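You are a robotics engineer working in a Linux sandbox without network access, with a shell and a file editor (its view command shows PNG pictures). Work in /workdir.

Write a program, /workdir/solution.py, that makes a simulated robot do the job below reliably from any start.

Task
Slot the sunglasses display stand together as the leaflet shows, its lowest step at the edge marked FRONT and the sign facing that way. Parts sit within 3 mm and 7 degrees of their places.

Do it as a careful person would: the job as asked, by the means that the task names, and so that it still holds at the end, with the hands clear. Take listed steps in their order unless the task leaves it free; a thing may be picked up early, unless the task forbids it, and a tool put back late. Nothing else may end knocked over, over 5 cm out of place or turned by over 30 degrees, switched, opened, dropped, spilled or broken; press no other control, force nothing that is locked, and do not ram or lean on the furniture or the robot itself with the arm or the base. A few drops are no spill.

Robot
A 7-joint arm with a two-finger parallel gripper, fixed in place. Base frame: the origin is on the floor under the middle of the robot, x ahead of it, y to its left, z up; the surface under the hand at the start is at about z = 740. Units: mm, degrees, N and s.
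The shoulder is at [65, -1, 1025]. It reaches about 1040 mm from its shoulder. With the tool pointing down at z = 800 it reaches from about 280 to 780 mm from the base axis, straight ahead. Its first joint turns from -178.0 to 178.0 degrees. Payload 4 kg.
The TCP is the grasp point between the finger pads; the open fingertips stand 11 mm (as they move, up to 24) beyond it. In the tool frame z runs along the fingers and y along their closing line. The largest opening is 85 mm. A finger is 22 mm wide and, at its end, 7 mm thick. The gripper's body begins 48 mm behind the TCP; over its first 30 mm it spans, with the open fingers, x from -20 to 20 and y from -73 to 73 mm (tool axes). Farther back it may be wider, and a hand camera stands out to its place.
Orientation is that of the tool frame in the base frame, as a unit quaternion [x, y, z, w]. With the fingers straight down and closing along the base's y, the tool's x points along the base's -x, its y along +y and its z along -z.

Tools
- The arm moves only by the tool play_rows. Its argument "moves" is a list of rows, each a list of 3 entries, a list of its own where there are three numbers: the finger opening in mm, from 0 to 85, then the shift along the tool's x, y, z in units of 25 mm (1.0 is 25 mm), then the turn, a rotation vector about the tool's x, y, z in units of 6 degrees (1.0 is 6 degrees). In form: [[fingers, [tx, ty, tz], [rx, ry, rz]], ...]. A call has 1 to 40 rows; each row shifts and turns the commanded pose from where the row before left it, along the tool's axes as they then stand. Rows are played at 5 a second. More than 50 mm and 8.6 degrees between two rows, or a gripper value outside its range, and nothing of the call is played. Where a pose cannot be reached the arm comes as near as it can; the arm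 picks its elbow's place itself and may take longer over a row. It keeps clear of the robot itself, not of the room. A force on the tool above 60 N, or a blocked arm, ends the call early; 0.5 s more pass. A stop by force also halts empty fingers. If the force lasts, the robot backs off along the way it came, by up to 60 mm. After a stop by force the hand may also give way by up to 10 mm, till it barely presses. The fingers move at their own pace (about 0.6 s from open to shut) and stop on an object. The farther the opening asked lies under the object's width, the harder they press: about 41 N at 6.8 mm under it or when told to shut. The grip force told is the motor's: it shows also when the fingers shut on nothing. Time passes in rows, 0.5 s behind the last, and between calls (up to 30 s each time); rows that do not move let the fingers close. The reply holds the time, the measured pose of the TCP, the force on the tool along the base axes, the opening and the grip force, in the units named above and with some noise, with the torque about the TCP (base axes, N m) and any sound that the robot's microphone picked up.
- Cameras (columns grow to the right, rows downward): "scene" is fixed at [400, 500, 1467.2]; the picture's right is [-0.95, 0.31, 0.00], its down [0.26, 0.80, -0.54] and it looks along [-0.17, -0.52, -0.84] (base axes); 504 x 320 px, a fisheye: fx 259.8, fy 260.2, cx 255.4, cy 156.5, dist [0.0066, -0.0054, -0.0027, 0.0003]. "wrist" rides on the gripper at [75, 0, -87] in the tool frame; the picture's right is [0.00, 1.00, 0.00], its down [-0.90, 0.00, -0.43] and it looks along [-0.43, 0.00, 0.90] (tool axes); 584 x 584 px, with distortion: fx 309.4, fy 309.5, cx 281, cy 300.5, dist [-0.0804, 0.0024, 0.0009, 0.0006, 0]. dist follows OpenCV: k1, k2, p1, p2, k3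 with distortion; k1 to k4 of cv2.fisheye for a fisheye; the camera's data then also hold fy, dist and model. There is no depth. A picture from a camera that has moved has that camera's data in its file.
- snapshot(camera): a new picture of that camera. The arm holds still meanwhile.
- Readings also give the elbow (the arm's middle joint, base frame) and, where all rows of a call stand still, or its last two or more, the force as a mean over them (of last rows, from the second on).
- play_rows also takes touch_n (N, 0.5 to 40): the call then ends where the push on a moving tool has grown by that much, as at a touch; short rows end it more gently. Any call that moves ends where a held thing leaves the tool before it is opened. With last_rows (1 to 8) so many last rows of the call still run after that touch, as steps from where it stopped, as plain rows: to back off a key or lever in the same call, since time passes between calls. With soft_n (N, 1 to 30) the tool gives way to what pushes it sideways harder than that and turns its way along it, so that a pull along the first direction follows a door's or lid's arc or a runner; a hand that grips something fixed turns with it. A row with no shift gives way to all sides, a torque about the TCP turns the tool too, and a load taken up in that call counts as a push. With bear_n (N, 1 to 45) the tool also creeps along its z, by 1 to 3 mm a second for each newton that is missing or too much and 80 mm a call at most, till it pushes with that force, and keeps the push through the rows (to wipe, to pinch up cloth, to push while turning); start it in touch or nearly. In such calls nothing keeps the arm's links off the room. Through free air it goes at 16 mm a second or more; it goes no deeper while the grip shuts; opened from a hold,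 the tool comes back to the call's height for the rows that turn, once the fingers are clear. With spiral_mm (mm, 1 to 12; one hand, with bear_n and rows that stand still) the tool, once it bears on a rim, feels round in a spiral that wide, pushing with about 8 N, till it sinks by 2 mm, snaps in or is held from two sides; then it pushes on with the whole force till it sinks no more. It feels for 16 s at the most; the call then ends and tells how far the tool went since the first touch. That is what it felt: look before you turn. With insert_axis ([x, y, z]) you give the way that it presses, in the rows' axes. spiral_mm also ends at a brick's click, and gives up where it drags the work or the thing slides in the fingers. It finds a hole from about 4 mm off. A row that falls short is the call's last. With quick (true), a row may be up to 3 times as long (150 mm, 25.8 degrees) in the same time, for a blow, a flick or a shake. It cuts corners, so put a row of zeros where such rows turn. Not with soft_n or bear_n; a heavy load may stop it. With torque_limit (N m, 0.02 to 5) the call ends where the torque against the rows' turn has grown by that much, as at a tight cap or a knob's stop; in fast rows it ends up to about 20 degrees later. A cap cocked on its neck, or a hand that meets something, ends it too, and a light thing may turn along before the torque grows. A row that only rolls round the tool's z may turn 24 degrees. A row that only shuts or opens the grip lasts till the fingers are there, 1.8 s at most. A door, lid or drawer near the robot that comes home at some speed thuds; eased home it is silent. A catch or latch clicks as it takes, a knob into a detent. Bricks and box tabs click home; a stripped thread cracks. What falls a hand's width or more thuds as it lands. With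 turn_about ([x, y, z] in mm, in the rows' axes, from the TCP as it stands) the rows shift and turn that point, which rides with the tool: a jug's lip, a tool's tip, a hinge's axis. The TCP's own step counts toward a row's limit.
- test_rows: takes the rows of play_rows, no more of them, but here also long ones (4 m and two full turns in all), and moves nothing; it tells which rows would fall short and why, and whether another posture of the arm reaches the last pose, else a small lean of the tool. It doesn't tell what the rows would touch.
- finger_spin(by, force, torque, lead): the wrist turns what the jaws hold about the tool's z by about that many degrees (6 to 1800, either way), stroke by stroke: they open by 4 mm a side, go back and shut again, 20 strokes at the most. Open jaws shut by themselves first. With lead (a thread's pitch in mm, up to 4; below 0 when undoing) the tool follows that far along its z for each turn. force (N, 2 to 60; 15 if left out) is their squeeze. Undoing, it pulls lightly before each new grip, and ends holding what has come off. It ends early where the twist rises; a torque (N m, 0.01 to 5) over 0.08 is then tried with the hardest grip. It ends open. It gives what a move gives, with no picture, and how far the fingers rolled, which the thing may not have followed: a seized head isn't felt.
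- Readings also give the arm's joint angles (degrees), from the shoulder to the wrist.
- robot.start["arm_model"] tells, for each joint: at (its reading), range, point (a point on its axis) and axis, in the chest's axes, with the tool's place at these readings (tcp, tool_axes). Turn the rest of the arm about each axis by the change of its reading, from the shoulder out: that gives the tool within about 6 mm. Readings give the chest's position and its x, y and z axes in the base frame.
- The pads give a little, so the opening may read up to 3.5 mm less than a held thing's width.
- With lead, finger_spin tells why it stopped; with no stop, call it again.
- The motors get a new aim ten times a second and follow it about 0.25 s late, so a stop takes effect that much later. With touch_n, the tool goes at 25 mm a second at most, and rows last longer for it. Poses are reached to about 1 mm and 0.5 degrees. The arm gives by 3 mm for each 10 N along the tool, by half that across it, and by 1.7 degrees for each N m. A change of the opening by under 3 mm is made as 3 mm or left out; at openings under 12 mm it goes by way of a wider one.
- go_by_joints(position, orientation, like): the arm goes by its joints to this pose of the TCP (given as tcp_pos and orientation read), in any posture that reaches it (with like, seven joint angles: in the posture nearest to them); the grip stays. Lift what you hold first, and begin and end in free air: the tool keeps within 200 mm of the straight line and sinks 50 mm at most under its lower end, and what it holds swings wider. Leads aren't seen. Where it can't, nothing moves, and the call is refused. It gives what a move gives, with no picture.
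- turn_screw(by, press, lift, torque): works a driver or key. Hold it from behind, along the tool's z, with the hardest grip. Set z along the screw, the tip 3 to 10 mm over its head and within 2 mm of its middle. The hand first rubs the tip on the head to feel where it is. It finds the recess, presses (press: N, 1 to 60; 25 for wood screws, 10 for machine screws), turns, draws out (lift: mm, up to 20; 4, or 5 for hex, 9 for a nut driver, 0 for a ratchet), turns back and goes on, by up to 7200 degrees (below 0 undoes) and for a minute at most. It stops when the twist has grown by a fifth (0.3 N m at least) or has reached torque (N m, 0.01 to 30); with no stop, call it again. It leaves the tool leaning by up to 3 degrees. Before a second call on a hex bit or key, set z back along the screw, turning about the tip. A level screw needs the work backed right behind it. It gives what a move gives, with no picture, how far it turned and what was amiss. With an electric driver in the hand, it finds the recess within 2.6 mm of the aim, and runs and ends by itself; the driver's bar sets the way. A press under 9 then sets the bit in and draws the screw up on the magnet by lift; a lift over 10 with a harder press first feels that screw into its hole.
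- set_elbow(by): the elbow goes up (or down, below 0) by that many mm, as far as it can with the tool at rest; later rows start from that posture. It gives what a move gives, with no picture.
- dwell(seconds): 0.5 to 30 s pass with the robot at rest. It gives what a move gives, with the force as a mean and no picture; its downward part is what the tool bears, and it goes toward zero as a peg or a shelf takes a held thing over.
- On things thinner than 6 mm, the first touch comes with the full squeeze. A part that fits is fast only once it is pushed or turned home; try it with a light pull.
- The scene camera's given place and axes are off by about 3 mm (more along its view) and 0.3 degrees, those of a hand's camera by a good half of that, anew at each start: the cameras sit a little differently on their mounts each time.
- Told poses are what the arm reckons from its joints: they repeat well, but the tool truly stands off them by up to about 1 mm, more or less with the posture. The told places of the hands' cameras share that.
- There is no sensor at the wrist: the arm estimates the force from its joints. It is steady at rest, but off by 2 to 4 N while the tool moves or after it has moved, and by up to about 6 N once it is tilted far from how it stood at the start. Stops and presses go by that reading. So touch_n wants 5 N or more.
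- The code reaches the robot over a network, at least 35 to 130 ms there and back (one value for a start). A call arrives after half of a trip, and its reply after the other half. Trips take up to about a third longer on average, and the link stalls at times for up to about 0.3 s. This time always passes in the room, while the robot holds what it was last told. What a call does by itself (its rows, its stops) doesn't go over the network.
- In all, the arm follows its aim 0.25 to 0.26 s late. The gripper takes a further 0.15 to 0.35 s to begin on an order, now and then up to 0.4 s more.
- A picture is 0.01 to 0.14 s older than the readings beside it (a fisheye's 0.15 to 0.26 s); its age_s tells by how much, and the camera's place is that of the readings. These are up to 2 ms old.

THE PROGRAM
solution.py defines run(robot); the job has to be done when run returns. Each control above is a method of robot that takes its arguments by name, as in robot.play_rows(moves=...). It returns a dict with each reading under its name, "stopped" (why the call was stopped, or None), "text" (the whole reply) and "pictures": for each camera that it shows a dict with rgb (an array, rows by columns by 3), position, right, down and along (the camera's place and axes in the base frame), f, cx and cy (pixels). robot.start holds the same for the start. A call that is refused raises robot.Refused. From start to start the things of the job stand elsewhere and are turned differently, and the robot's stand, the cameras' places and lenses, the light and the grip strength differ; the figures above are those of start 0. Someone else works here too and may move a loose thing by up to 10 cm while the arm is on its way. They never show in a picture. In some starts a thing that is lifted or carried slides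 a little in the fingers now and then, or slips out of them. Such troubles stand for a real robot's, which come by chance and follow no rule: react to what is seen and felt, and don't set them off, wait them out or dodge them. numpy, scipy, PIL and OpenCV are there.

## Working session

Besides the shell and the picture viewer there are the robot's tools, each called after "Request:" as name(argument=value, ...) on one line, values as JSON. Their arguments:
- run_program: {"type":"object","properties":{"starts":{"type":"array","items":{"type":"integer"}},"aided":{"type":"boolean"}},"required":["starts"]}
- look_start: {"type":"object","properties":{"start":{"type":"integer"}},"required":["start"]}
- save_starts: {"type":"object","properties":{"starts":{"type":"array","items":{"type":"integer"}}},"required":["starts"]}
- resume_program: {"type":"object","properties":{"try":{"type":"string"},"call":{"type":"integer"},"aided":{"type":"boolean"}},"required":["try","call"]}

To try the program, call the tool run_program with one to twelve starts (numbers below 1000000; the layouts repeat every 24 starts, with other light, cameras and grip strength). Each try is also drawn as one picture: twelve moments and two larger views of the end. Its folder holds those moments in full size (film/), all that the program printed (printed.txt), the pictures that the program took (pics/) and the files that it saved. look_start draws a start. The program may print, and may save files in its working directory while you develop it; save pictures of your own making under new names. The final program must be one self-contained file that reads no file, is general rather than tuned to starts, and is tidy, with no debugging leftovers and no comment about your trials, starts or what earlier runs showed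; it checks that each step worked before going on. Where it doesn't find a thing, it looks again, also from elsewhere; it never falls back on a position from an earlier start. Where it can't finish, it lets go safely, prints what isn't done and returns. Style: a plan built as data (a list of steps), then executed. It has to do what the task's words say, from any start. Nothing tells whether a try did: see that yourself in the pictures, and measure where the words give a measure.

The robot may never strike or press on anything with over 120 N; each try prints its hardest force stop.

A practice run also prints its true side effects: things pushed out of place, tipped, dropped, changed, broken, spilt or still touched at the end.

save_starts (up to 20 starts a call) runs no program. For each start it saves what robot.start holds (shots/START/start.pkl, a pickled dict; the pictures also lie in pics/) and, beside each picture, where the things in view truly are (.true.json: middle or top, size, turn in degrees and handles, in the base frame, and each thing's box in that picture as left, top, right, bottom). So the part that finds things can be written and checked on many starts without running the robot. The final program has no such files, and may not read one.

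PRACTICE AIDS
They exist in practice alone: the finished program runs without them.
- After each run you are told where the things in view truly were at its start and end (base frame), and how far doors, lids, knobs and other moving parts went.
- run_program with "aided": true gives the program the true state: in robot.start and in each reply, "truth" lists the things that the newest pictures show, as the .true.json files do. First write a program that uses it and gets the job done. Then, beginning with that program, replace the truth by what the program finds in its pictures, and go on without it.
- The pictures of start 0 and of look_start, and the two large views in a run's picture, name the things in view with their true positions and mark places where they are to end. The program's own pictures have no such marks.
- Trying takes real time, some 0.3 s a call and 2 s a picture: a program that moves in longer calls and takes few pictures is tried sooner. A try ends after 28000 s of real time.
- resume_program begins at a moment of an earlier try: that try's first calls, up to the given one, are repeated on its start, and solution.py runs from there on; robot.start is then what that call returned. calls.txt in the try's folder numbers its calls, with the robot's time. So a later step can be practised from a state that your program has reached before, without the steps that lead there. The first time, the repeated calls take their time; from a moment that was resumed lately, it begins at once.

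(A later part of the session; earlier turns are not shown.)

```bash
cd /workdir; cat src/40_arm.py src/55_moves.py
```

```text
# ---------------------------------------------------------------- the arm

TOUCH = 6.0
SWIVEL = 22.0
# With the wrist bent less than this, rows let the elbow drift, so the arm goes by its joints.
STRAIGHT_WRIST = 45.0
JOINT_STRIDE = np.array((8, 8, 8, 8, 18, 18, 18))


class Kinematics:
    """The arm with its elbow straight above the line from shoulder to wrist."""

    def __init__(self, start):
        model = start["arm_model"]
        points = np.array(model["point"]) + start["chest position"]
        self.shoulder = np.r_[points[0, :2], points[1, 2]]
        self.upper = np.linalg.norm(points[3] - self.shoulder)
        self.fore = np.linalg.norm(points[5] - points[3])
        self.hand = np.linalg.norm(np.array(model["tcp"]) - model["point"][5])
        ranges = np.array(model["range"], float) + np.outer((6, 1, 0, 0, 31, 0, 21), (1, -1))
        self.lowest, self.highest = ranges.T
        self.lowest[[1, 3, 5]] = -6, 8, 20

    def bearing(self, point):
        return yaw_of(point[:2] - self.shoulder[:2])

    def wrist(self, tools):
        return tools[..., :3, 3] - self.hand * tools[..., :3, 2]

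    def joints(self, tools):
        """Joint angles for one tool pose or an array of them."""
        x, y, z = np.moveaxis(self.wrist(tools) - self.shoulder, -1, 0)
        excess = x * x + y * y + z * z - self.upper ** 2 - self.fore ** 2
        bend = np.arccos(np.clip(excess / (2 * self.upper * self.fore), -1, 1))
        rise = np.arctan2(self.fore * np.sin(bend), self.upper + self.fore * np.cos(bend))
        swing, pitch = np.arctan2(y, x), np.arctan2(np.hypot(x, y), z) - rise
        c, s, up, out = np.cos(swing), np.sin(swing), np.cos(pitch + bend), np.sin(pitch + bend)
        forearm = np.array([[up * c, up * s, -out], [-s, c, 0 * c], [out * c, out * s, up]])
        left = np.einsum("ij...,...jk->ik...", forearm, tools[..., :3, :3])
        roll, spin = np.arctan2(left[1, 2], left[0, 2]), np.arctan2(-left[2, 1], left[2, 0])
        tilt = np.arccos(np.clip(left[2, 2], -1, 1))
        return np.degrees(np.array([swing, pitch, 0 * c, bend, -roll, tilt, -spin]).T)

    def tool(self, joints):
        """The tool's pose at any joint angles."""
        swing, pitch, swivel, bend, roll, tilt, spin = joints
        upper = flat(*self.shoulder, swing) @ pose(turn=pitch * Y) @ pose(self.upper * Z, -swivel * Z)
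        fore = upper @ pose(turn=bend * Y) @ pose(self.fore * Z, -roll * Z)
        return fore @ pose(turn=tilt * Y) @ pose(self.hand * Z, (180 - spin) * Z)

    def stretches(self, start, goal):
        """Cuts a straight way into stretches; gives the end of each, and whether it is to go by joints."""
        distance, angle = gap(start, goal)
        count = int(way_length(start, goal) / 6) + 1
        tools = np.array([between(start, goal, k / count) for k in range(count + 1)])
        joints = self.joints(tools)
        strides = (np.abs(np.diff(joints, axis=0)) / JOINT_STRIDE).max(1)
        for by_joints, steps in itertools.groupby(range(count), lambda k: joints[k + 1, 5] < STRAIGHT_WRIST):
            steps = np.array(list(steps))
            sums = np.cumsum(np.maximum(by_joints * strides[steps], max(distance / 300, angle / 35) / count))
            for total in np.linspace(0, sums[-1], int(sums[-1]) + 2)[1:]:
                yield tools[steps[np.abs(sums - total).argmin()] + 1], by_joints

    def ease(self, joints):
        """How many degrees the joints keep from their ends, and elbow and wrist from straight."""
        return np.minimum(joints - self.lowest, self.highest - joints).min(-1)

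    def forearm(self, tool, joints):
        """Points along the forearm."""
        elbow = apply(flat(*self.shoulder, joints[0]) @ pose(turn=(0, joints[1], 0)), Z * self.upper)
        return np.linspace(elbow, self.wrist(tool), 8)


class Arm:
    """Moves the hand and keeps track of its pose, its aim and its opening."""

    def __init__(self, robot):
        self.robot = robot
        self.model = Kinematics(robot.start)
        self.correction = np.eye(4)
        self.order, self.stuck = 85.0, False
        self.note(robot.start)
        self.aim = self.tool

    def note(self, reply):
        self.reading = reply
        self.tool = pose_of(Rotation.from_quat(reply["orientation"]).as_matrix(), reply["tcp_pos"])
        self.joints, self.opening = np.array(reply["joint angles"]), reply["grip_width"]
        return reply["stopped"]

    def play(self, poses, **options):
        """Plays one row to each pose; gives the reason for a stop, or None."""
        for first in range(0, len(poses), 40):
            batch = [self.aim] + poses[first:first + 40]
            steps = [inverse(a) @ b for a, b in zip(batch, batch[1:])]
            rows = [[float(self.order), (s[:3, 3] / 25).tolist(), (turn_of(s) / 6).tolist()]
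                    for s in steps]
            stopped = self.note(self.robot.play_rows(moves=rows, **options))
            self.aim = batch[-1]
            if stopped and "row's line" in stopped:
                self.aim = min((between(a, b, k) for a, b in zip(batch, batch[1:])
                                for k in np.linspace(0, 1, 11)), key=lambda p: gap(p, self.tool)[0])
            elif stopped or options.keys() & {"bear_n", "soft_n"}:
                self.aim = self.tool
            if stopped:
                return stopped
        return None

    def glide(self, goal, step, **options):
        distance, angle = gap(self.aim, goal)
        count = int(max(distance / step, angle / 7)) + 1
        return self.play([between(self.aim, goal, (k + 1) / count) for k in range(count)], **options)

    def reach(self, goal, step=30.0):
        """A straight move through free air; tells whether it arrived."""
        for _ in range(2):
            stopped = self.glide(goal, step)
            if stopped and "robot's body" not in stopped:
                raise Trouble(f"a move was {stopped}")
            distance, angle = gap(self.tool, goal)
            self.stuck = distance > 2 or angle > 1.2
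            self.aim = between(self.aim, self.tool, 1 if self.stuck else 0.15)
            if not self.stuck:
                return True
        return False

    def move(self, goal, step=30.0):
        if not self.reach(goal, step):
            raise Trouble("the hand did not get to its place")

    def settle(self, goal):
        """Goes to a goal close by, and corrects what is left of the distance."""
        for _ in range(4):
            if gap(goal, self.tool)[0] > 0.3:
                self.play([shifted(self.aim, goal[:3, 3] - self.tool[:3, 3])])

    def cramped(self, goal):
        """Whether the arm is stuck, or its wrist turned over or too near an end for the way to the goal."""
        roll, tilt, spin = self.joints[4:]
        twisted = tilt < 0 or max(abs(roll), abs(spin)) > 171
        beyond = self.model.ease(self.model.joints(self.tool)) < -2
        return self.stuck or (twisted or beyond) and way_length(self.aim, goal) > 40

    def follow(self, path):
        """Goes along a path in short stretches with the elbow up; tells whether it got to the end."""
        for goal in path:
            for end, by_joints in self.model.stretches(self.aim, goal):
                if self.cramped(path[-1]):
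                    return False
                if not (by_joints and way_length(self.aim, path[-1]) > 15 and self.swing(end)):
                    self.reach(end)
                for _ in range(2):
                    if abs(self.joints[2]) > SWIVEL:
                        self.note(self.robot.set_elbow(by=150))
        return not self.stuck

    def feel(self, goal, step=2.0, force=TOUCH):
        """Goes slowly toward the goal; tells whether something was touched."""
        stopped = self.glide(goal, step=step, touch_n=force)
        if stopped and "force" not in stopped:
            raise Trouble(f"a move was {stopped}")
        return bool(stopped)

    def holds(self, width):
        """Whether the fingers are shut on something of this width."""
        if self.order == 0 and self.reading["finger_force"] < 8:
            self.grip(0)
        return self.order == 0 and abs(self.opening - width) < 3.5

    def grip(self, opening):
        self.order = opening
        self.play([self.aim])

    def rest(self, seconds):
        self.note(self.robot.dwell(seconds=seconds))

    def swing(self, goal, joints=None):
        """Goes by the joints, into the given posture or that with the elbow up; tells whether it did."""
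        joints = self.model.joints(goal) if joints is None else joints
        try:
            stopped = self.note(self.robot.go_by_joints(
                position=goal[:3, 3].tolist(), like=joints.tolist(),
                orientation=Rotation.from_matrix(goal[:3, :3]).as_quat().tolist()))
        except self.robot.Refused:
            return False
        arrived = gap(goal, self.tool)[0] < 3
        self.aim, self.stuck = goal if arrived else self.tool, False
        if stopped:
            raise Trouble(f"a move was {stopped}")
        return arrived

    def look(self):
        view = View(self.robot.snapshot(camera="wrist")["pictures"]["wrist"], self.tool, self.opening)
        view.camera = view.told @ self.correction
        return view
# ---------------------------------------------------------------- choosing grasps and spots

APPROACH = 60.0
LIFT = 32.0
HOVER = 20.0
LEANS = (-46.0, 72.0)
Transfer = collections.namedtuple("Transfer", "grasp lift spot tip", defaults=[pose()])


class Spot:
    """A place for a part, tied to the things that will carry it, and how deep the part enters.

    On a rough spot the part is only let down, to lie as it may.
    """

    def __init__(self, ties, entry=0.0, cost=0.0, step=None):
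        self.ties, self.entry, self.cost, self.step = ties, entry, cost, step
        self.rough = False

    @property
    def place(self):
        first, *more = [thing.place @ tie for thing, tie in self.ties]
        return between(first, more[0], 0.5) if more else first

    @property
    def rise(self):
        return (self.entry + HOVER) * Z


def leans_of(tools):
    """The hand's lean toward the camera's side, and its lean along the fingers' closing line."""
    x, y, z = np.moveaxis(tools[..., 2, :3], -1, 0)
    return np.degrees(np.arctan2(x, -z)), np.degrees(np.arcsin(np.clip(y, -1, 1)))


class Planner:
    """Finds how to bring a part into the stand: at once, or by way of spots where it is regrasped."""

    def __init__(self, scene):
        self.scene = scene
        self.random = np.random.default_rng(0)
        self.shunned = []

    # ---- spots

    def stand_spots(self, step):
        scene = self.scene
        ties = [(part, inverse(part.step.place) @ step.place)
                for part in map(scene.built.get, step.onto)] or [(scene.base, step.place)]
        return [Spot([(thing, tie @ turn) for thing, tie in ties], step.kind.entry, step=step)
                for turn in step.kind.turns]

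    def blockers(self, step):
        """The loose parts that are in the way where the step's part goes in."""
        spot = self.stand_spots(step)[0]
        way = [(step.kind.shape, shifted(spot.place, share * spot.rise)) for share in (0, 0.5, 1)]
        return [part for part in self.scene.loose if clearance(part.shape, part.place, way, 4) < 3]

    def table_spots(self, part, stances):
        """Free spots on the table for a part in the given stances, each with its cost."""
        scene, shape = self.scene, part.shape
        table = scene.fixtures["table"]
        others = scene.others(part, table)

        def cost(point):
            reach = np.linalg.norm((point - scene.model.shoulder)[:2])
            return (abs(reach - 470) + 0.3 * np.linalg.norm(point - part.middle)
                    + 2 * max(90 - scene.inset(point), 0)) / 40

        grid = list(itertools.product(np.arange(-520, 500, 40), np.arange(-180, 200, 30), [0]))
        points = [point for point in sorted(apply(scene.table_frame, grid), key=cost)
                  if scene.inset(point) > 38 and clearance(REST, pose(point), others, 29) > 28]
        spots, used = [], []
        for point in points:
            if len(used) < 10 and all(np.linalg.norm(point - other) > 45 for other in used):
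                places = [(flat(*point, yaw_of(scene.table_frame[:, 0]) + yaw) @ turned, extra)
                          for yaw in range(0, 360, 30) for turned, extra in stances]
                free = [Spot([(table, inverse(table.place) @ place)], cost=cost(point) + extra)
                        for place, extra in places if shape is REST
                        or scene.inset(apply(place, shape.corners)).min() > 20
                        and clearance(shape, place, others, 7, 5) > 6]
                spots += free
                used += [point] * bool(free)
        return spots

    def rough_spots(self, part, place):
        """Spots just over the table for a part in the attitude of the given place."""
        spots = self.table_spots(part, [(shifted(stance(part.shape, turn_of(place)), 12 * Z), 0)])
        for spot in spots:
            spot.rough = True
        return spots

    def holder_spots(self, part, on_end):
        """Spots in free holders, for a plate upright or on one of its ends."""
        spots, loose = [], [(other.shape, other.place) for other in self.scene.loose if other is not part]
        ends = [stance(part.shape, way * 90 * Y) for way in (-1, 1)]
        for board, holder in self.scene.holders():
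            if holder in SIDE_HOLDERS or part.shape is not SIDE:
                poses = itertools.product((-holder.x, holder.x), ends) if on_end else [(0, pose())]
                spots += [Spot([(board, flat(x, holder.y, BOARD_TOP, yaw) @ turned)], holder.height)
                          for x, turned in poses for yaw in (0, 180)]
        return [spot for spot in spots if clearance(part.shape, spot.place, loose, 9) > 8]

    def ranks(self, part, step):
        """What gives the spots for a part, from those in the stand to those farthest from that."""
        shape = part.shape
        if shape is REST:
            standing = [(stance(REST, tilt * axis), abs(tilt) / 2)
                        for tilt in (-14, -7, 7, 14) for axis in (X, Y)] + [(pose(), 0)]
            lying = [(turned @ turn, 0) for turned in REST_STANCES[1:] for turn in part.kind.turns]
            ranks = [lambda: self.table_spots(part, standing)]
        else:
            lying = [(stance(shape, way * 90 * X), 0) for way in (-1, 1)]
            ranks = [functools.partial(self.holder_spots, part, on_end)
                     for on_end in ((False,) if shape is SIDE else (False, True))]
        ranks = [lambda: self.stand_spots(step), *ranks, lambda: self.table_spots(part, lying)]
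        return [functools.cache(rank) for rank in ranks]

    # ---- grasps

    def way_out(self, part, place):
        """The shift that lifts a part off its place: straight up, unless something is in that way."""
        others = self.scene.others(part)

        def worth(shift):
            length = np.linalg.norm(shift)
            return min(clearance(part.shape, shifted(place, shift * way / length), others, -1.5)
                       for way in np.geomspace(3, length, 8)) - length / 100

        return max([LIFT * Z] + [LIFT * Z + aside * heading(yaw) for aside in (22, 110)
                                 for yaw in range(0, 360, 30)], key=worth)

    def strains(self, tools, lift, spare):
        """How awkward it is to grip or let go at each tool pose; infinite where it can't be done."""
        model, (lean, tilt) = self.scene.model, leans_of(tools)
        strains = np.full(lean.shape, np.inf)
        able = (lean > LEANS[0] + spare) & (lean < LEANS[1] - spare) & (np.abs(tilt) < 50 - spare)
        tools = tools[able]
        raised = tools.copy()
        raised[:, :3, 3] += lift
        joints = np.array([model.joints(t) for t in (tools, raised, tools @ pose(-APPROACH * Z))])
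        ease = model.ease(joints).min(0)
        lowest = (tools[:, 2, :3] @ np.vstack(HAND_BULK).T).min(1) + tools[:, 2, 3]
        strain = ((lean[able] - 3) ** 2 / 200 + tilt[able] ** 2 / 60 + np.maximum(15 - ease, 0) / 2
                  + np.maximum(45 - joints[..., 5].min(0), 0) / 3)
        for tool in self.shunned:
            strain += 8 * np.exp(-(way_length(tools, tool) / 70) ** 2)
        strains[able] = np.where((ease > 4 + spare) & (lowest > TABLE_Z + 4), strain, np.inf)
        return strains

    def station_room(self, part, place, grasp, lift):
        """The room for the open hand to come to a part at a place, and to lift it from there."""
        scene, tool = self.scene, place @ grasp.hand
        if scene.room(tool, grasp.opening, 2, part) < TIGHT_ROOM:
            return 0.0
        room = 7.0
        for back in (8, 22, 40, APPROACH):
            room = scene.room(tool @ pose(-back * Z), grasp.opening, room, part)
        room = scene.room(shifted(tool, lift / 2), grasp.width, room, part)
        return scene.room(shifted(tool, lift), grasp.width, room, part, inverse(grasp.hand))

    def best_pair(self, part, grasps, costs, room_here, spots, useful, spare=0):
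        """The grasp and the spot that go together best, or None."""
        if not (spots and grasps):
            return None
        places = np.array([spot.place for spot in spots])
        tools = places[:, None] @ np.array([grasp.hand for grasp in grasps])
        costs = (self.strains(tools, spots[0].rise, spare) + costs
                 + [[spot.cost + self.random.random()] for spot in spots])
        if spots[0].step:
            # The camera sees most of the stand from the side of its middle.
            costs += tools[..., :3, 0] @ self.scene.base.place[:3, 0] * spots[0].step.place[0, 3] / 15
        best, least, checks, futile = None, np.inf, collections.Counter(), set()
        for k, g in zip(*np.unravel_index(np.argsort(costs, axis=None), costs.shape)):
            if costs[k, g] >= least or checks.total() > (60 if best else 500) or len(futile) > 30:
                break
            if k in futile or checks[g] > 30 or room_here(grasps[g]) < TIGHT_ROOM:
                continue
            checks[g] += 1
            room = min(room_here(grasps[g]), self.station_room(part, places[k], grasps[g], spots[k].rise))
            if room > TIGHT_ROOM and costs[k, g] + 3 * (7 - room) < least:
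                if useful(spots[k]):
                    best, least = (grasps[g], spots[k]), costs[k, g] + 3 * (7 - room)
                else:
                    futile.add(k)
        return best

    def rough_grasps(self, part):
        """Grasps near the part's own, with level fingers, which only serve to move it somewhere else."""
        tools = part.place @ part.kind.hands
        lean, tilt = leans_of(tools)
        variations = list(itertools.product((0, -15, 15, 30), (0, -9, 9), (0, -4, 4), (0, 4)))
        for k in np.flatnonzero((np.abs(lean) < 3) & (np.abs(tilt) < 50)):
            grasp = part.kind.grasps[k]
            reach = pose(fingertip(grasp.width) * Z)
            tip = flat(*(tools[k] @ reach)[:3, 3], yaw_of(np.cross(Z, tools[k, :3, 1])))
            for angle, along, aside, sink in variations:
                tool = tip @ hand_pose((along, aside, -sink), 0, angle) @ inverse(reach)
                yield grasp._replace(hand=inverse(part.place) @ tool, grazes=True,
                                     cost=grasp.cost - sink + abs(aside) + abs(along) / 2)

    def search(self, part, place, lift, grasps, ranks, spare=0):
        """A move from a place to the first rank of spots from which the part can go on; or None."""
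        strains = self.strains(place @ np.reshape([grasp.hand for grasp in grasps], (-1, 4, 4)), lift, spare)
        able = np.flatnonzero(strains < np.inf)
        grasps, rooms = [grasps[k] for k in able], {}
        costs = strains[able] + [grasp.cost for grasp in grasps] + self.random.random(len(able)) / 2

        def room_here(grasp):
            if id(grasp) not in rooms:
                rooms[id(grasp)] = self.station_room(part, place, grasp, lift)
            return rooms[id(grasp)]

        for k, rank in enumerate(ranks):
            useful = functools.cache(
                lambda spot: not k or self.search(part, spot.place, LIFT * Z, part.kind.grasps, ranks[:k], 3))
            if pair := self.best_pair(part, grasps, costs, room_here, rank(), useful, spare):
                return Transfer(pair[0], lift, pair[1])
        return None

    def transfer(self, part, step):
        """The next move for a part, or None."""
        place, grasps = part.place, part.kind.grasps
        lift = self.way_out(part, part.leaned(0) if part.stands else place)
        ranks = self.ranks(part, step) if part.kind is step.kind else []
        if transfer := self.search(part, place, lift, grasps, ranks):
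            return transfer
        faces = [grasp for grasp in grasps if grasp.width == 2 * HALF]
        for angle in (3, 6) if part.stands and faces else ():
            # A plate has play in its holder, so the fingers may tip it toward the arm to reach it.
            tipped = part.leaned(angle * np.sign((self.scene.model.shoulder - part.middle) @ place[:3, 1]))
            if transfer := self.search(part, tipped, LIFT * Z, faces, ranks):
                return transfer._replace(tip=inverse(place) @ tipped)
        return self.search(part, place, lift, grasps + list(self.rough_grasps(part)),
                           [lambda: self.rough_spots(part, place)])

    def refuge(self, part, tool, roughly):
        """A spot outside the stand for the part as it is held, or None."""
        grasp = part.grasp._replace(hand=inverse(part.hold))
        upright = hand_pose(tool[:3, 3], 0)
        ranks = [] if roughly else self.ranks(part, None)[1:]
        ranks += [functools.partial(self.rough_spots, part, hand @ part.hold) for hand in (tool, upright)]
        for rank in ranks:
            if pair := self.best_pair(part, [grasp], 0, lambda _: 7, rank(), lambda _: True):
                return pair[1]
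        return None
```

```bash
cd /workdir; cat src/70_job.py
```

```text
# ---------------------------------------------------------------- building

MOVES_PER_STEP = 24
TROUBLES_PER_STEP = 14
TIME_LIMIT = 4000.0
# Where a part is tried, one after the other: along its length and across it.
STAND_NUDGES = ((0, 0), (0, 0), (0.9, 0.6), (-0.9, -0.6), (0.9, -0.6), (-0.9, 0.6))
HOLDER_NUDGES = [(0, across) for across in (0, 0.9, -0.9, 1.8, -1.8, 2.7, -2.7)]


class Builder:
    """Carries out the steps of a plan."""

    def __init__(self, robot):
        self.arm = Arm(robot)
        self.scene = Scene(self.arm.model)
        self.planner = Planner(self.scene)
        self.eyes = Surveyor(self.arm, self.scene)
        self.failures = (Trouble, robot.Refused, ValueError, LookupError, cv2.error)

    def undone(self, plan):
        return [step for step in plan if step.name not in self.scene.built]

    def carry_out(self, plan):
        """Works on the first step that is not done, until a look at the whole stand finds none."""
        moves, troubles, surveyed = collections.Counter(), collections.Counter(), False
        while self.undone(plan) or not surveyed:
            step = (self.undone(plan) or plan[-1:])[0]
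            if (moves[step.name] == MOVES_PER_STEP or troubles[step.name] == TROUBLES_PER_STEP
                    or self.arm.reading["clock"] > TIME_LIMIT):
                return
            try:
                if surveyed:
                    moves[step.name] += 1
                    self.advance(step)
                    surveyed = bool(self.undone(plan))
                else:
                    self.free_hand()
                    self.eyes.survey()
                    surveyed = True
            except self.failures as trouble:
                print(f"{step.name}: {trouble}")
                troubles[step.name] += 1
                surveyed = False

    def advance(self, step):
        """Moves the step's part once: into the stand, or to where it can be grasped better."""
        scene = self.scene
        if scene.missing(step.kind) > 0:
            raise Trouble(f"a {step.kind.name} is not in sight")
        parts = sorted((part for part in scene.loose if part.kind is step.kind),
                       key=lambda part: (part.upright, np.linalg.norm(part.middle - scene.base.middle)))
        for part in self.planner.blockers(step) or parts:
            self.study(part)
            if part.kind is step.kind and scene.is_home(step, part.place):
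                return self.accept(part, step)
            if transfer := self.planner.transfer(part, step):
                return self.carry(part, transfer)
        raise Trouble(f"there is no way to take the {step.kind.name}")

    def carry(self, part, transfer):
        """Takes a part to a spot; hand poses that lead to trouble are shunned from then on."""
        hand, spot = transfer.grasp.hand, transfer.spot
        tools = [part.place @ hand]
        try:
            if self.reach_for(part, transfer):
                self.take(part, transfer)
                tools.append(spot.place @ hand)
                self.put(part, spot)
        except self.failures:
            self.planner.shunned += tools
            raise
        if spot.rough:
            self.planner.shunned += tools

    def study(self, part):
        """Looks closely at a part and at its neighbours, as far as they are only roughly known."""
        for other in [other for other in self.scene.loose if not other.measured]:
            if other is part or clearance(other.shape, other.place, [(part.shape, part.place)], 40) < 35:
                self.eyes.inspect(other)

    def accept(self, part, step):
        """Counts a part to the stand once a picture shows it in its place.

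        A rest gets a look from the front, since from the hand's side a tipped one looks much the same.
        """
        self.scene.loose.remove(part)
        part.step, self.scene.built[step.name] = step, part
        if not self.eyes.confirm(part, [] if part.shape is REST else [self.arm.look()]):
            del self.scene.built[step.name]
            self.scene.loose.append(part)
            raise Trouble(f"the {part.kind.name} does not sit in its place")
        self.planner.shunned.clear()

    # ---- taking a part

    def reach_for(self, part, transfer):
        """Brings the open hand near the part; tells whether a last look bears the grasp out."""
        (grasp, lift, _, tip), planned = transfer, part.place
        self.arm.grip(grasp.opening)
        self.eyes.travel(planned @ tip @ grasp.hand @ pose(-APPROACH * Z))
        view = self.arm.look()
        in_holder = part.upright and part.shape is not REST
        doubt = (3, 2.5, 0.1, 1, 0.1, 1) if in_holder else (0.8, 0.8, 0.15, 0.2, 0.2, 0.8)
        match = self.eyes.measure([part], [view], doubt, least=0.55)
        part.measured = match.good and match.score > 0.8
        self.eyes.watch_rests(view)
        return (part in self.scene.loose and part.measured and gap(planned, part.place)[0] < 8
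                and self.planner.station_room(part, part.place @ tip, grasp, lift) > 0.5)

    def take(self, part, transfer):
        """Grips the part and lifts it; a leaning plate is first set upright, lest it jam in its slot."""
        (grasp, lift, spot, tip), arm, scene = transfer, self.arm, self.scene
        tool = part.place @ tip @ grasp.hand
        arm.move(tool @ pose(-46 * Z))
        arm.feel(tool, 4.5)
        if gap(arm.tool, tool)[0] > 2.5:
            raise Trouble(f"the fingers met something on the way to the {part.kind.name}")
        if grasp.grazes:
            self.graze(grasp)
        arm.grip(0)
        scene.loose.remove(part)
        part.grasp, part.hold, scene.load = grasp, inverse(arm.tool) @ part.place @ tip, part
        if spot.rough:
            part.grasp = grasp._replace(width=max(round(arm.opening), 2 * HALF))
        else:
            part.hold[1, 3] -= (part.hold @ grasp.hand)[1, 3]
        self.expect_load()
        if part.stands and not grasp.grazes and gap(tip, pose())[1] < 1:
            arm.feel(part.leaned(0) @ inverse(part.hold), 2, 2 * TOUCH)
        self.lift(part, lift)
        self.expect_load()

    def lift(self, part, shift):
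        """Lifts a gripped part, and puts it back if it is caught or takes its holder along."""
        arm, start = self.arm, self.arm.aim
        holders = [thing for thing in self.scene.fixtures.values() if thing.shape in TOPS and part.stands
                   and clearance(part.shape, part.place, [(thing.shape, thing.place)], 3) < 2]
        if part.on_end:
            arm.play([start @ pose(aside * Y) for aside in (2, 2, -2, -2, 1.2, -1.2, 0)])
        shares = (0.25, 0.5, 0.75, 1) if part.on_end else (1,)
        if (any(arm.feel(shifted(start, share * shift), 6, 2 * TOUCH) for share in shares)
                or any(self.eyes.has_moved(holder, arm.look()) for holder in holders)):
            arm.feel(start, 4, 2 * TOUCH)
            self.release(part)
            raise Trouble(f"the {part.kind.name} is caught on something")

    def graze(self, grasp):
        """Feels for the ground, and sets the fingers so that they close just above it."""
        arm, growth = self.arm, fingertip(grasp.width) - fingertip(grasp.opening)
        arm.feel(shifted(arm.aim @ pose(growth * Z), -5 * Z), 1.5)
        arm.settle(shifted(arm.tool @ pose(-growth * Z), 0.7 * Z))

    def expect_load(self):
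        part = self.scene.load
        if not self.arm.holds(part.grasp.width):
            raise Trouble(f"the {part.kind.name} is not in the fingers")

    def release(self, part):
        self.arm.grip(part.grasp.opening)
        self.arm.rest(1.0)
        part.place, part.measured, self.scene.load = self.arm.tool @ part.hold, False, None
        self.scene.loose.append(part)
        self.arm.reach(self.arm.aim @ pose(-APPROACH * Z), 12)

    # ---- putting a part in or down

    def measure_hold(self, part, view):
        """Finds how the part sits in the fingers, between which it may have slid down or turned.

        A rest is too small to show its distance from the camera, so it is allowed little sideways shift.
        """
        hiders, outcomes, points = self.eyes.hiders(view, part), [], 0
        pivot = view.tool @ pose(14 * Z, -leans_of(view.tool)[0] * Y)
        sideways = 0.6 if part.shape is REST else 5
        for slide, turn, start in ((0.15, 0.6, 0), (1.2, 2, 0), (5, 6, 0), (5, 6, 15), (5, 6, -15)):
            place = pivot @ pose(turn=start * Y) @ inverse(pivot) @ view.tool @ part.hold
            doubt = (min(slide, sideways), 0.25, slide, 0.5, turn, 0.4)
            move, match = fit([(view, part.shape, place, hiders)], doubt, pivot)
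            points = points or match.points or 1
            score = ((match.share + 0.3 * match.worst) * min(match.points / points, 1) ** 0.4
                     - 0.04 * min(len(outcomes), 3))
            outcomes.append(Outcome(score, inverse(view.tool) @ move @ place))
            if score > 1.12 or len(outcomes) == 3 and ranked(outcomes)[0].score > 0.9:
                break
        score, hold = ranked(outcomes)[0]
        if score < 0.6:
            raise Trouble(f"the {part.kind.name} does not show in the fingers")
        part.hold = hold

    def measure_spot(self, spot, view):
        """Corrects the places of the things that make up a spot, as this view shows them."""
        carriers = [thing for thing, _ in spot.ties]
        if spot.step:
            if not self.eyes.measure(self.scene.stand, [view], (1.5, 1.5, 0, 0, 0, 0.5), least=0.5).good:
                raise Trouble("the stand is not where it was")
        elif spot.entry and self.eyes.has_moved(carriers[0], view):
            raise Trouble("the holder is not where it was")
        for part in [thing for thing in carriers if thing.step]:
            self.eyes.measure([part], [view], (0.4, 0.4, 0, 0, 0, 0), search=False)

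    def aim_at(self, part, spot):
        """Holds the part just over its spot, as the camera shows both."""
        for _ in range(4):
            self.eyes.travel(shifted(spot.place, spot.rise) @ inverse(part.hold))
            self.expect_load()
            view = self.arm.look()
            self.measure_hold(part, view)
            self.measure_spot(spot, view)
            distance, angle = gap(view.tool @ part.hold, shifted(spot.place, spot.rise))
            if distance < 3.5 and angle < 2:
                return
        raise Trouble(f"the {part.kind.name} does not come to rest over its place")

    def lower(self, home, spot):
        """Feels the held part down, with a light push wherever it stops; tells whether it went in.

        The height is judged loosely, since a picture tells least how deep the part sits in the fingers.
        """
        arm, lowest = self.arm, home[2, 3] - 12
        for _ in range(5):
            if not arm.feel(shifted(arm.aim, (lowest - arm.aim[2, 3]) * Z)):
                return False
            stop = arm.tool[2, 3]
            arm.glide(shifted(arm.aim, -4 * Z), 1.5)
            sunk = stop - arm.tool[2, 3]
            arm.glide(shifted(arm.aim, (arm.tool[2, 3] - 0.7 - arm.aim[2, 3]) * Z), 3)
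            if sunk < 1.2 or arm.tool[2, 3] < lowest:
                break
        slack = 5 if self.scene.load.shape is REST else max(0.4 * spot.entry, 6)
        return lowest < arm.tool[2, 3] < home[2, 3] + slack

    def let_down(self, part):
        """Lets go of the part on whatever is below it, once that bears it."""
        arm = self.arm
        if not arm.feel(shifted(arm.aim, (TABLE_Z - arm.aim[2, 3]) * Z), 4):
            arm.stuck = True
            raise Trouble(f"the {part.kind.name} cannot be set down here")
        arm.glide(shifted(arm.aim, Z), 3)
        self.release(part)

    def put(self, part, spot):
        arm = self.arm
        if spot.rough:
            self.eyes.travel(shifted(spot.place, spot.rise) @ inverse(part.hold))
            return self.let_down(part)
        for nudge in STAND_NUDGES if spot.step else HOLDER_NUDGES:
            self.aim_at(part, spot)
            home = spot.place @ pose((*nudge, 0)) @ inverse(part.hold)
            above = shifted(home, (spot.entry + 5) * Z)
            arm.move(shifted(home, spot.rise), 6)
            if not arm.feel(above, 4):
                arm.settle(above)
            if self.lower(home, spot) or not spot.entry:
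                self.release(part)
                part.place = spot.place
                if spot.step:
                    self.accept(part, spot.step)
                return
            self.expect_load()
            arm.move(shifted(arm.aim, (home[2, 3] - arm.aim[2, 3]) * Z + spot.rise), 5)
        raise Trouble(f"the {part.kind.name} does not go into its place")

    # ---- getting out of trouble

    def free_hand(self):
        """Puts away whatever the hand holds, and gets it clear of the things around it."""
        arm, scene = self.arm, self.scene
        if scene.load and not arm.holds(scene.load.grasp.width):
            arm.grip(min(max(arm.opening + 10, scene.load.grasp.opening), 85))
            scene.load = None
        if part := scene.load:
            with contextlib.suppress(Trouble):
                self.measure_hold(part, arm.look())
            spot = self.planner.refuge(part, arm.tool, part.setbacks > 0)
            part.setbacks += 1
            if spot is None or part.setbacks > 3:
                if arm.stuck:
                    self.eyes.unwind()
                self.let_down(part)
            else:
                self.put(part, spot)
        elif scene.table_frame is not None and scene.room(arm.aim, arm.opening, WAY_ROOM) < WAY_ROOM:
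            arm.glide(arm.aim @ pose(-40 * Z), 8, touch_n=2 * TOUCH)
        arm.grip(LOOKING_OPENING)

    def withdraw(self):
        """Puts away or sets down anything still held, and takes the hand up."""
        arm, scene = self.arm, self.scene
        for _ in range(6):
            with contextlib.suppress(*self.failures):
                self.free_hand()
                if arm.tool[2, 3] < TABLE_Z + 250:
                    self.eyes.look_at(scene.base.middle, 440)
                return
        arm.grip(scene.load.grasp.opening if scene.load else arm.order)


def run(robot):
    builder = Builder(robot)
    builder.carry_out(PLAN)
    builder.withdraw()
    undone = [step.name for step in builder.undone(PLAN)]
    print("Not done: " + ", ".join(undone) if undone else "The stand is built.")
```

```bash
cd /workdir; grep -n "def travel" -A48 src/60_survey.py; grep -n -i "blocked" -B3 -A3 runs/041_start240/calls.txt | cut -c1-260; cat runs/041_start240/printed.txt | cut -c1-200 | tail -20
```

```text
52:    def travel(self, goal):
53-        arm = self.arm
54-        for _ in range(4):
55-            if arm.cramped(goal):
56-                self.unwind()
57-            elif not (path := self.scene.path(arm.aim, goal, arm.opening)):
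58-                if arm.aim[2, 3] > TABLE_Z + 330 or arm.feel(shifted(arm.aim, 70 * Z), 5, 2 * TOUCH):
59-                    break
60-            elif arm.follow(path):
61-                return
62-        raise Trouble("there is no clear way for the hand")
63-
64-    def unwind(self):
65-        """Brings the arm back into its usual posture: by its joints, as soon as that way is clear."""
66-        arm, scene, model = self.arm, self.scene, self.arm.model
67-        bearing = model.bearing(scene.base.middle) + 10
68-        station = hand_pose(model.shoulder + 400 * heading(bearing) + 120 * Z, bearing)
69-        for _ in range(6):
70-            goals = [shifted(arm.aim, rise * Z) for rise in (60, 140)]
71-            for goal in [goal for goal in goals if goal[2, 3] < station[2, 3]] + [station]:
72-                strides = int(np.abs(model.joints(goal) - arm.joints).max() / 30) + 1
73-                way = np.linspace(arm.joints, model.joints(goal), 4 * strides + 1)
74-                if (model.ease(way[-1]) > 4
75-                        and all(scene.hand_room(model.tool(joints), arm.opening, 15, *scene.held) > 14
76-                                for joints in way[1:])
77-                        and all(arm.swing(model.tool(joints), joints) for joints in way[4::4])):
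78-                    return
79-            toward = station[:3, 3] - arm.aim[:3, 3]
80-            toward = toward[2] * Z if toward[2] > 30 else toward
81-            arm.glide(shifted(arm.aim, toward * 90 / max(np.linalg.norm(toward), 90)), 20, touch_n=2 * TOUCH)
82-        arm.swing(station)
83-
84-    def look_at(self, target, distance, suits=lambda eye: True):
85-        """A view of the target from a place that suits, or None if there is no such place."""
86-        for aside in (0.3, -0.3, 0, 0.6, -0.6) if distance < 300 else (0, 0.4, -0.4):
87-            for tool in self.scene.viewpoints(target, distance, aside, self.arm.aim, self.arm.opening):
88-                if suits((tool @ MOUNT)[:3, 3]):
89-                    self.travel(tool)
90-                    return self.arm.look()
91-        return None
92-
93-    def looks(self, thing, distance, count, favoured=lambda direction: True):
94-        """Up to so many views of a thing, each from a clearly different direction than the others."""
95-        def suits(eye, likeness, picky):
96-            direction = unit(eye - thing.middle)
97-            return (favoured(direction) or not picky) and all(direction @ other < likeness for other in taken)
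98-
99-        taken = []
100-        for _ in range(count):
right side: the side does not sit in its place
top rail: a move was stopped in row 6: the held thing left the tool; the commanded pose is now the measured one
top rail: the rail is not in the fingers
yellow nose rest: a move was stopped in row 15: the arm was blocked; the commanded pose is now the measured one
The stand is built.
```

```bash
cd /workdir; cat src/50_scene.py; cat dev/s.py
```

```text
# ---------------------------------------------------------------- the scene and ways through it

WAY_ROOM = 15.0
TIGHT_ROOM = 1.0
FOREARM_RADIUS = 52.0
TABLE = Shape([], [box((-1500, 1500), (-1500, 1500), (-300, 0))])
WALL = Shape([], [box((0, 300), (-1500, 1500), (-300, 1500))])
COLUMN = Shape([], [box((-75, 75), (-75, 75), (-300, 90))])
TOPS = {BASE: BASE_TOP, RAIL_BOARD: BOARD_TOP, SIDE_BOARD: BOARD_TOP}


class Thing:
    """Something in the scene. A part has a kind; in the hand it has a grasp and a hold, which is
    its pose in the tool's frame; in the stand it has the step that put it there."""

    def __init__(self, shape, place, kind=None):
        self.shape, self.place, self.kind = shape, place, kind
        self.grasp = self.hold = self.step = None
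        self.measured, self.setbacks = False, 0

    @property
    def middle(self):
        return apply(self.place, self.shape.middle)

    @property
    def upright(self):
        return self.place[2, 2] > 0.99

    @property
    def on_end(self):
        return self.shape is not REST and abs(self.place[2, 0]) > 0.95

    @property
    def stands(self):
        """Whether this is a plate that stands on one of its edges, as in a slot."""
        return self.shape is not REST and abs(self.place[2, 1]) < 0.2

    def leaned(self, angle):
        """The place of a standing plate that leans about its foot by this angle, toward its y."""
        normal, lowest = self.place[:3, 1], apply(self.place, self.shape.corners)[:, 2].min()
        foot = pose(self.middle + (normal[2] * normal - Z) * (self.middle[2] - lowest - 5))
        turn = (angle + np.degrees(np.arcsin(normal[2]))) * np.cross(Z, normal)
        return foot @ pose(turn=turn) @ inverse(foot) @ self.place


class Scene:
    """What is known of the things around the arm."""

    def __init__(self, model):
        self.model = model
        self.fixtures = {"table": Thing(TABLE, flat(0, 0, TABLE_Z)),
                         "column": Thing(COLUMN, pose(model.shoulder))}
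        self.loose, self.built, self.load = [], {}, None
        self.table_frame = self.table_extent = None
        self.random = np.random.default_rng(0)

    @property
    def base(self):
        return self.fixtures["base"]

    @property
    def stand(self):
        return [self.base] + list(self.built.values())

    @property
    def held(self):
        """The part in the hand and its hold, or nothing."""
        return (self.load, self.load.hold) if self.load else ()

    @property
    def things(self):
        return [*self.fixtures.values(), *self.loose, *self.built.values()]

    def others(self, *without):
        return [(thing.shape, thing.place) for thing in self.things if thing not in without]

    def missing(self, kind):
        """How many parts of a kind the plan needs beyond those that are known."""
        known = sum(thing.kind is kind for thing in self.things)
        return sum(step.kind is kind for step in PLAN) - known

    def holders(self):
        """Each holder on the boards that are known, with its board."""
        boards = (("side board", SIGN_HOLDERS + SIDE_HOLDERS), ("rail board", RAIL_HOLDERS))
        return [(self.fixtures[name], holder) for name, holders in boards
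                if name in self.fixtures for holder in holders]

    def inset(self, points):
        """How far points lie inside the table's edges."""
        local = apply(inverse(self.table_frame), points)[..., :2]
        return np.minimum(local - self.table_extent[0], self.table_extent[1] - local).min(-1)

    def levels(self, point):
        """The heights on which a thing at about this point may rest."""
        levels = [TABLE_Z]
        for thing in [thing for thing in self.fixtures.values() if thing.shape in TOPS]:
            beyond = (np.abs(apply(inverse(thing.place), point)) - thing.shape.high)[:2].max()
            if beyond < -25:
                return [TABLE_Z + TOPS[thing.shape]]
            levels += [TABLE_Z + TOPS[thing.shape]] * int(beyond < 15)
        return levels

    def free_seats(self):
        """The places for rests that are still empty on the rails in the stand."""
        return [self.base.place @ step.place for step in PLAN
                if step.kind in REST_KINDS and step.name not in self.built and step.onto[0] in self.built]

    def is_home(self, step, place):
        """Whether a part at this place sits where the step wants it."""
        for turn in step.kind.turns:
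            home, shape = self.base.place @ step.place @ turn, step.kind.shape
            distance, angle = gap(place @ pose(shape.middle), home @ pose(shape.middle))
            farthest = np.linalg.norm(apply(place, shape.corners) - apply(home, shape.corners), axis=1).max()
            if distance < 3 and angle < 6 and farthest < 6:
                return True
        return False

    def hand_room(self, tool, opening, limit, part=None, hold=None):
        """The room around the hand, and around the part if it is held."""
        others = self.others(part)
        limit = clearance(hand_hull(round(opening)), tool, others, limit, TIGHT_ROOM / 2)
        if hold is not None and limit > 0:
            limit = clearance(part.shape, tool @ hold, others, limit, TIGHT_ROOM / 2)
        return limit

    def room(self, tool, opening, limit, part=None, hold=None):
        """The room around hand, held part and forearm; -1 out of reach."""
        joints = self.model.joints(tool)
        if self.model.ease(joints) < 0:
            return -1.0
        limit = self.hand_room(tool, opening, limit, part, hold)
        forearm = self.model.forearm(tool, joints)
        for shape, place in self.others(part):
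            if shape is not COLUMN and limit > 0:
                local = apply(inverse(place), forearm)
                limit = shape.nearness(local, limit + FOREARM_RADIUS) - FOREARM_RADIUS
        return limit

    def waypoints(self, ends):
        points = []
        for end in ends:
            inward = -heading(self.model.bearing(self.model.wrist(end)))
            upright = hand_pose(end[:3, 3], yaw_of(np.cross(Z, end[:3, 1])))
            points += [end @ pose(-back * Z) for back in (50, 120)]
            for tool in [end, upright] if gap(end, upright)[1] > 10 else [end]:
                points += [shifted(tool, rise * Z + pull * inward) for rise, pull in
                           itertools.product((0, 45, 100, 170, 250), (-80, 0, 90, 190)) if rise or pull]
        for bearing in np.linspace(*[self.model.bearing(end[:3, 3]) for end in ends], 3):
            middle = self.model.shoulder + 400 * heading(bearing) + 50 * Z
            points += [hand_pose(middle, bearing + turn) for turn in (-70, 0, 70)]
        return points

    def bow(self, ends, height):
        """Waypoints on the way by the joints from one end to the other, raised by about so many degrees."""
        first, last = self.model.joints(np.array(ends))
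        shares = np.linspace(0, 1, 16)[1:-1, None]
        rises = 2 * np.sqrt(shares * (1 - shares)) * height * np.array((0, -1, 0, -0.8, 0, 0.8, 0))
        return [self.model.tool(joints) for joints in first + shares * (last - first) + rises]

    def scattered(self, ends):
        """Waypoints at random above and around the ends."""
        steps = self.random.normal(0, 1, (60, 2, 3)) * self.random.random((60, 1, 1))
        return [shifted(end, 110 * np.r_[shift[:2], abs(shift[2])]) @ pose(turn=25 * turn)
                for end in ends for shift, turn in steps]

    def path(self, start, goal, opening):
        """A clear path for the hand and what it holds, or None."""
        ends = [start, goal]
        usual, bows = self.waypoints(ends), [self.bow(ends, height) for height in (14, 22, 32)]
        for waypoints in (usual, *bows, usual + bows[1] + self.scattered(ends)):
            if path := self.shortest(ends + waypoints, opening):
                return path
        return None

    def shortest(self, nodes, opening):
        """The shortest clear path from the first node to the second, or None.

        A held part is kept over the table if it can be. Only legs that would be used are checked.
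        """
        load = self.held
        ends = [(end[:3, 3], self.room(end, opening, WAY_ROOM, *load)) for end in nodes[:2]]

        def clear(tool):
            needs = [max(room - 1.5, 0.1) + max(np.linalg.norm(tool[:3, 3] - point) / 5 - 7, 0)
                     for point, room in ends]
            need = min(WAY_ROOM, *needs)
            return self.room(tool, opening, need + 0.5, *load) >= need

        @functools.cache
        def node_clear(k):
            return k < 2 or clear(nodes[k])

        @functools.cache
        def leg_clear(i, j):
            count = int(way_length(nodes[i], nodes[j]) / 16) + 2
            tools = np.array([between(nodes[i], nodes[j], k / count) for k in range(count + 1)])
            joints = self.model.joints(tools)
            if self.model.ease(joints[1:-1]).min() < 0 or np.abs(np.diff(joints, axis=0)).max() > 22:
                return False
            return all(clear(tools[k]) for k in sorted(range(1, count), key=lambda k: -(k & -k)))

        tolls = [30 + (4 * max(110 - self.inset(apply(node @ load[1], load[0].shape.middle)), 0)
                       if load else 0) for node in nodes]
        lengths = way_length(np.array(nodes), np.array(nodes)[:, None]) + np.add.outer(tolls, tolls)
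        for _ in range(1500):
            _, toward = dijkstra(lengths, indices=1, return_predecessors=True)
            if toward[0] < 0:
                break
            order = [0]
            while order[-1] != 1:
                order.append(toward[order[-1]])
            legs = zip(order, order[1:])
            if blocked := [k for k in order if not node_clear(k)]:
                lengths[blocked] = lengths[:, blocked] = 0
            elif leg := next((leg for leg in legs if not leg_clear(*sorted(leg))), None):
                lengths[leg] = lengths[leg[::-1]] = 0
            else:
                return [nodes[k] for k in order[1:]]
        return None

    def viewpoints(self, target, distance, aside, start, opening):
        """Hand poses from which the camera sees the target past the fingers, the nearest first."""
        ahead = apply(MOUNT, distance * unit((aside, -0.3, 1)))
        bearing = self.model.bearing(target) + self.random.uniform(-12, 12)
        sway = self.random.uniform(-5, 5)
        tools = [(hand_pose(target, bearing + turn, lean + sway) @ pose(-ahead),
                  abs(turn) + 4 * abs(lean - 15))
                 for turn in range(-120, 121, 30) for lean in (15, 0, 30, 45)]
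        for tool, _ in sorted(tools, key=lambda item: 2 * item[1] + way_length(start, item[0])):
            joints = self.model.joints(tool)
            if self.model.ease(joints) > 4 and joints[1] > 4 and self.room(tool, opening, 21) > 20:
                yield tool
from lib import *
a=sys.argv[1:]; run=a[0]
idx=[int(x) for x in a[1:] if x.isdigit()]
show(run,idx,min(3,len(idx)),460 if len(idx)>2 else 700,'raw' not in a)
```

```bash
cd /workdir/dev; python3 s.py 041_start240 65 66 67; awk '$0 ~ /7[012][0-9]\.[0-9]/' ../runs/041_start240/calls.txt | head -20 | cut -c1-200; ls ../runs/041_start240/film
```

```text
477 701.2 s play_rows
478 702.0 s play_rows
479 702.1 s snapshot
480 709.7 s play_rows
481 717.3 s play_rows
482 725.6 s play_rows
483 725.7 s snapshot
484 729.9 s play_rows
00_0s.png
01_45s.png
02_89s.png
03_128s.png
04_210s.png
05_290s.png
06_448s.png
07_619s.png
08_765s.png
09_896s.png
10_1104s.png
11_1262s.png
```

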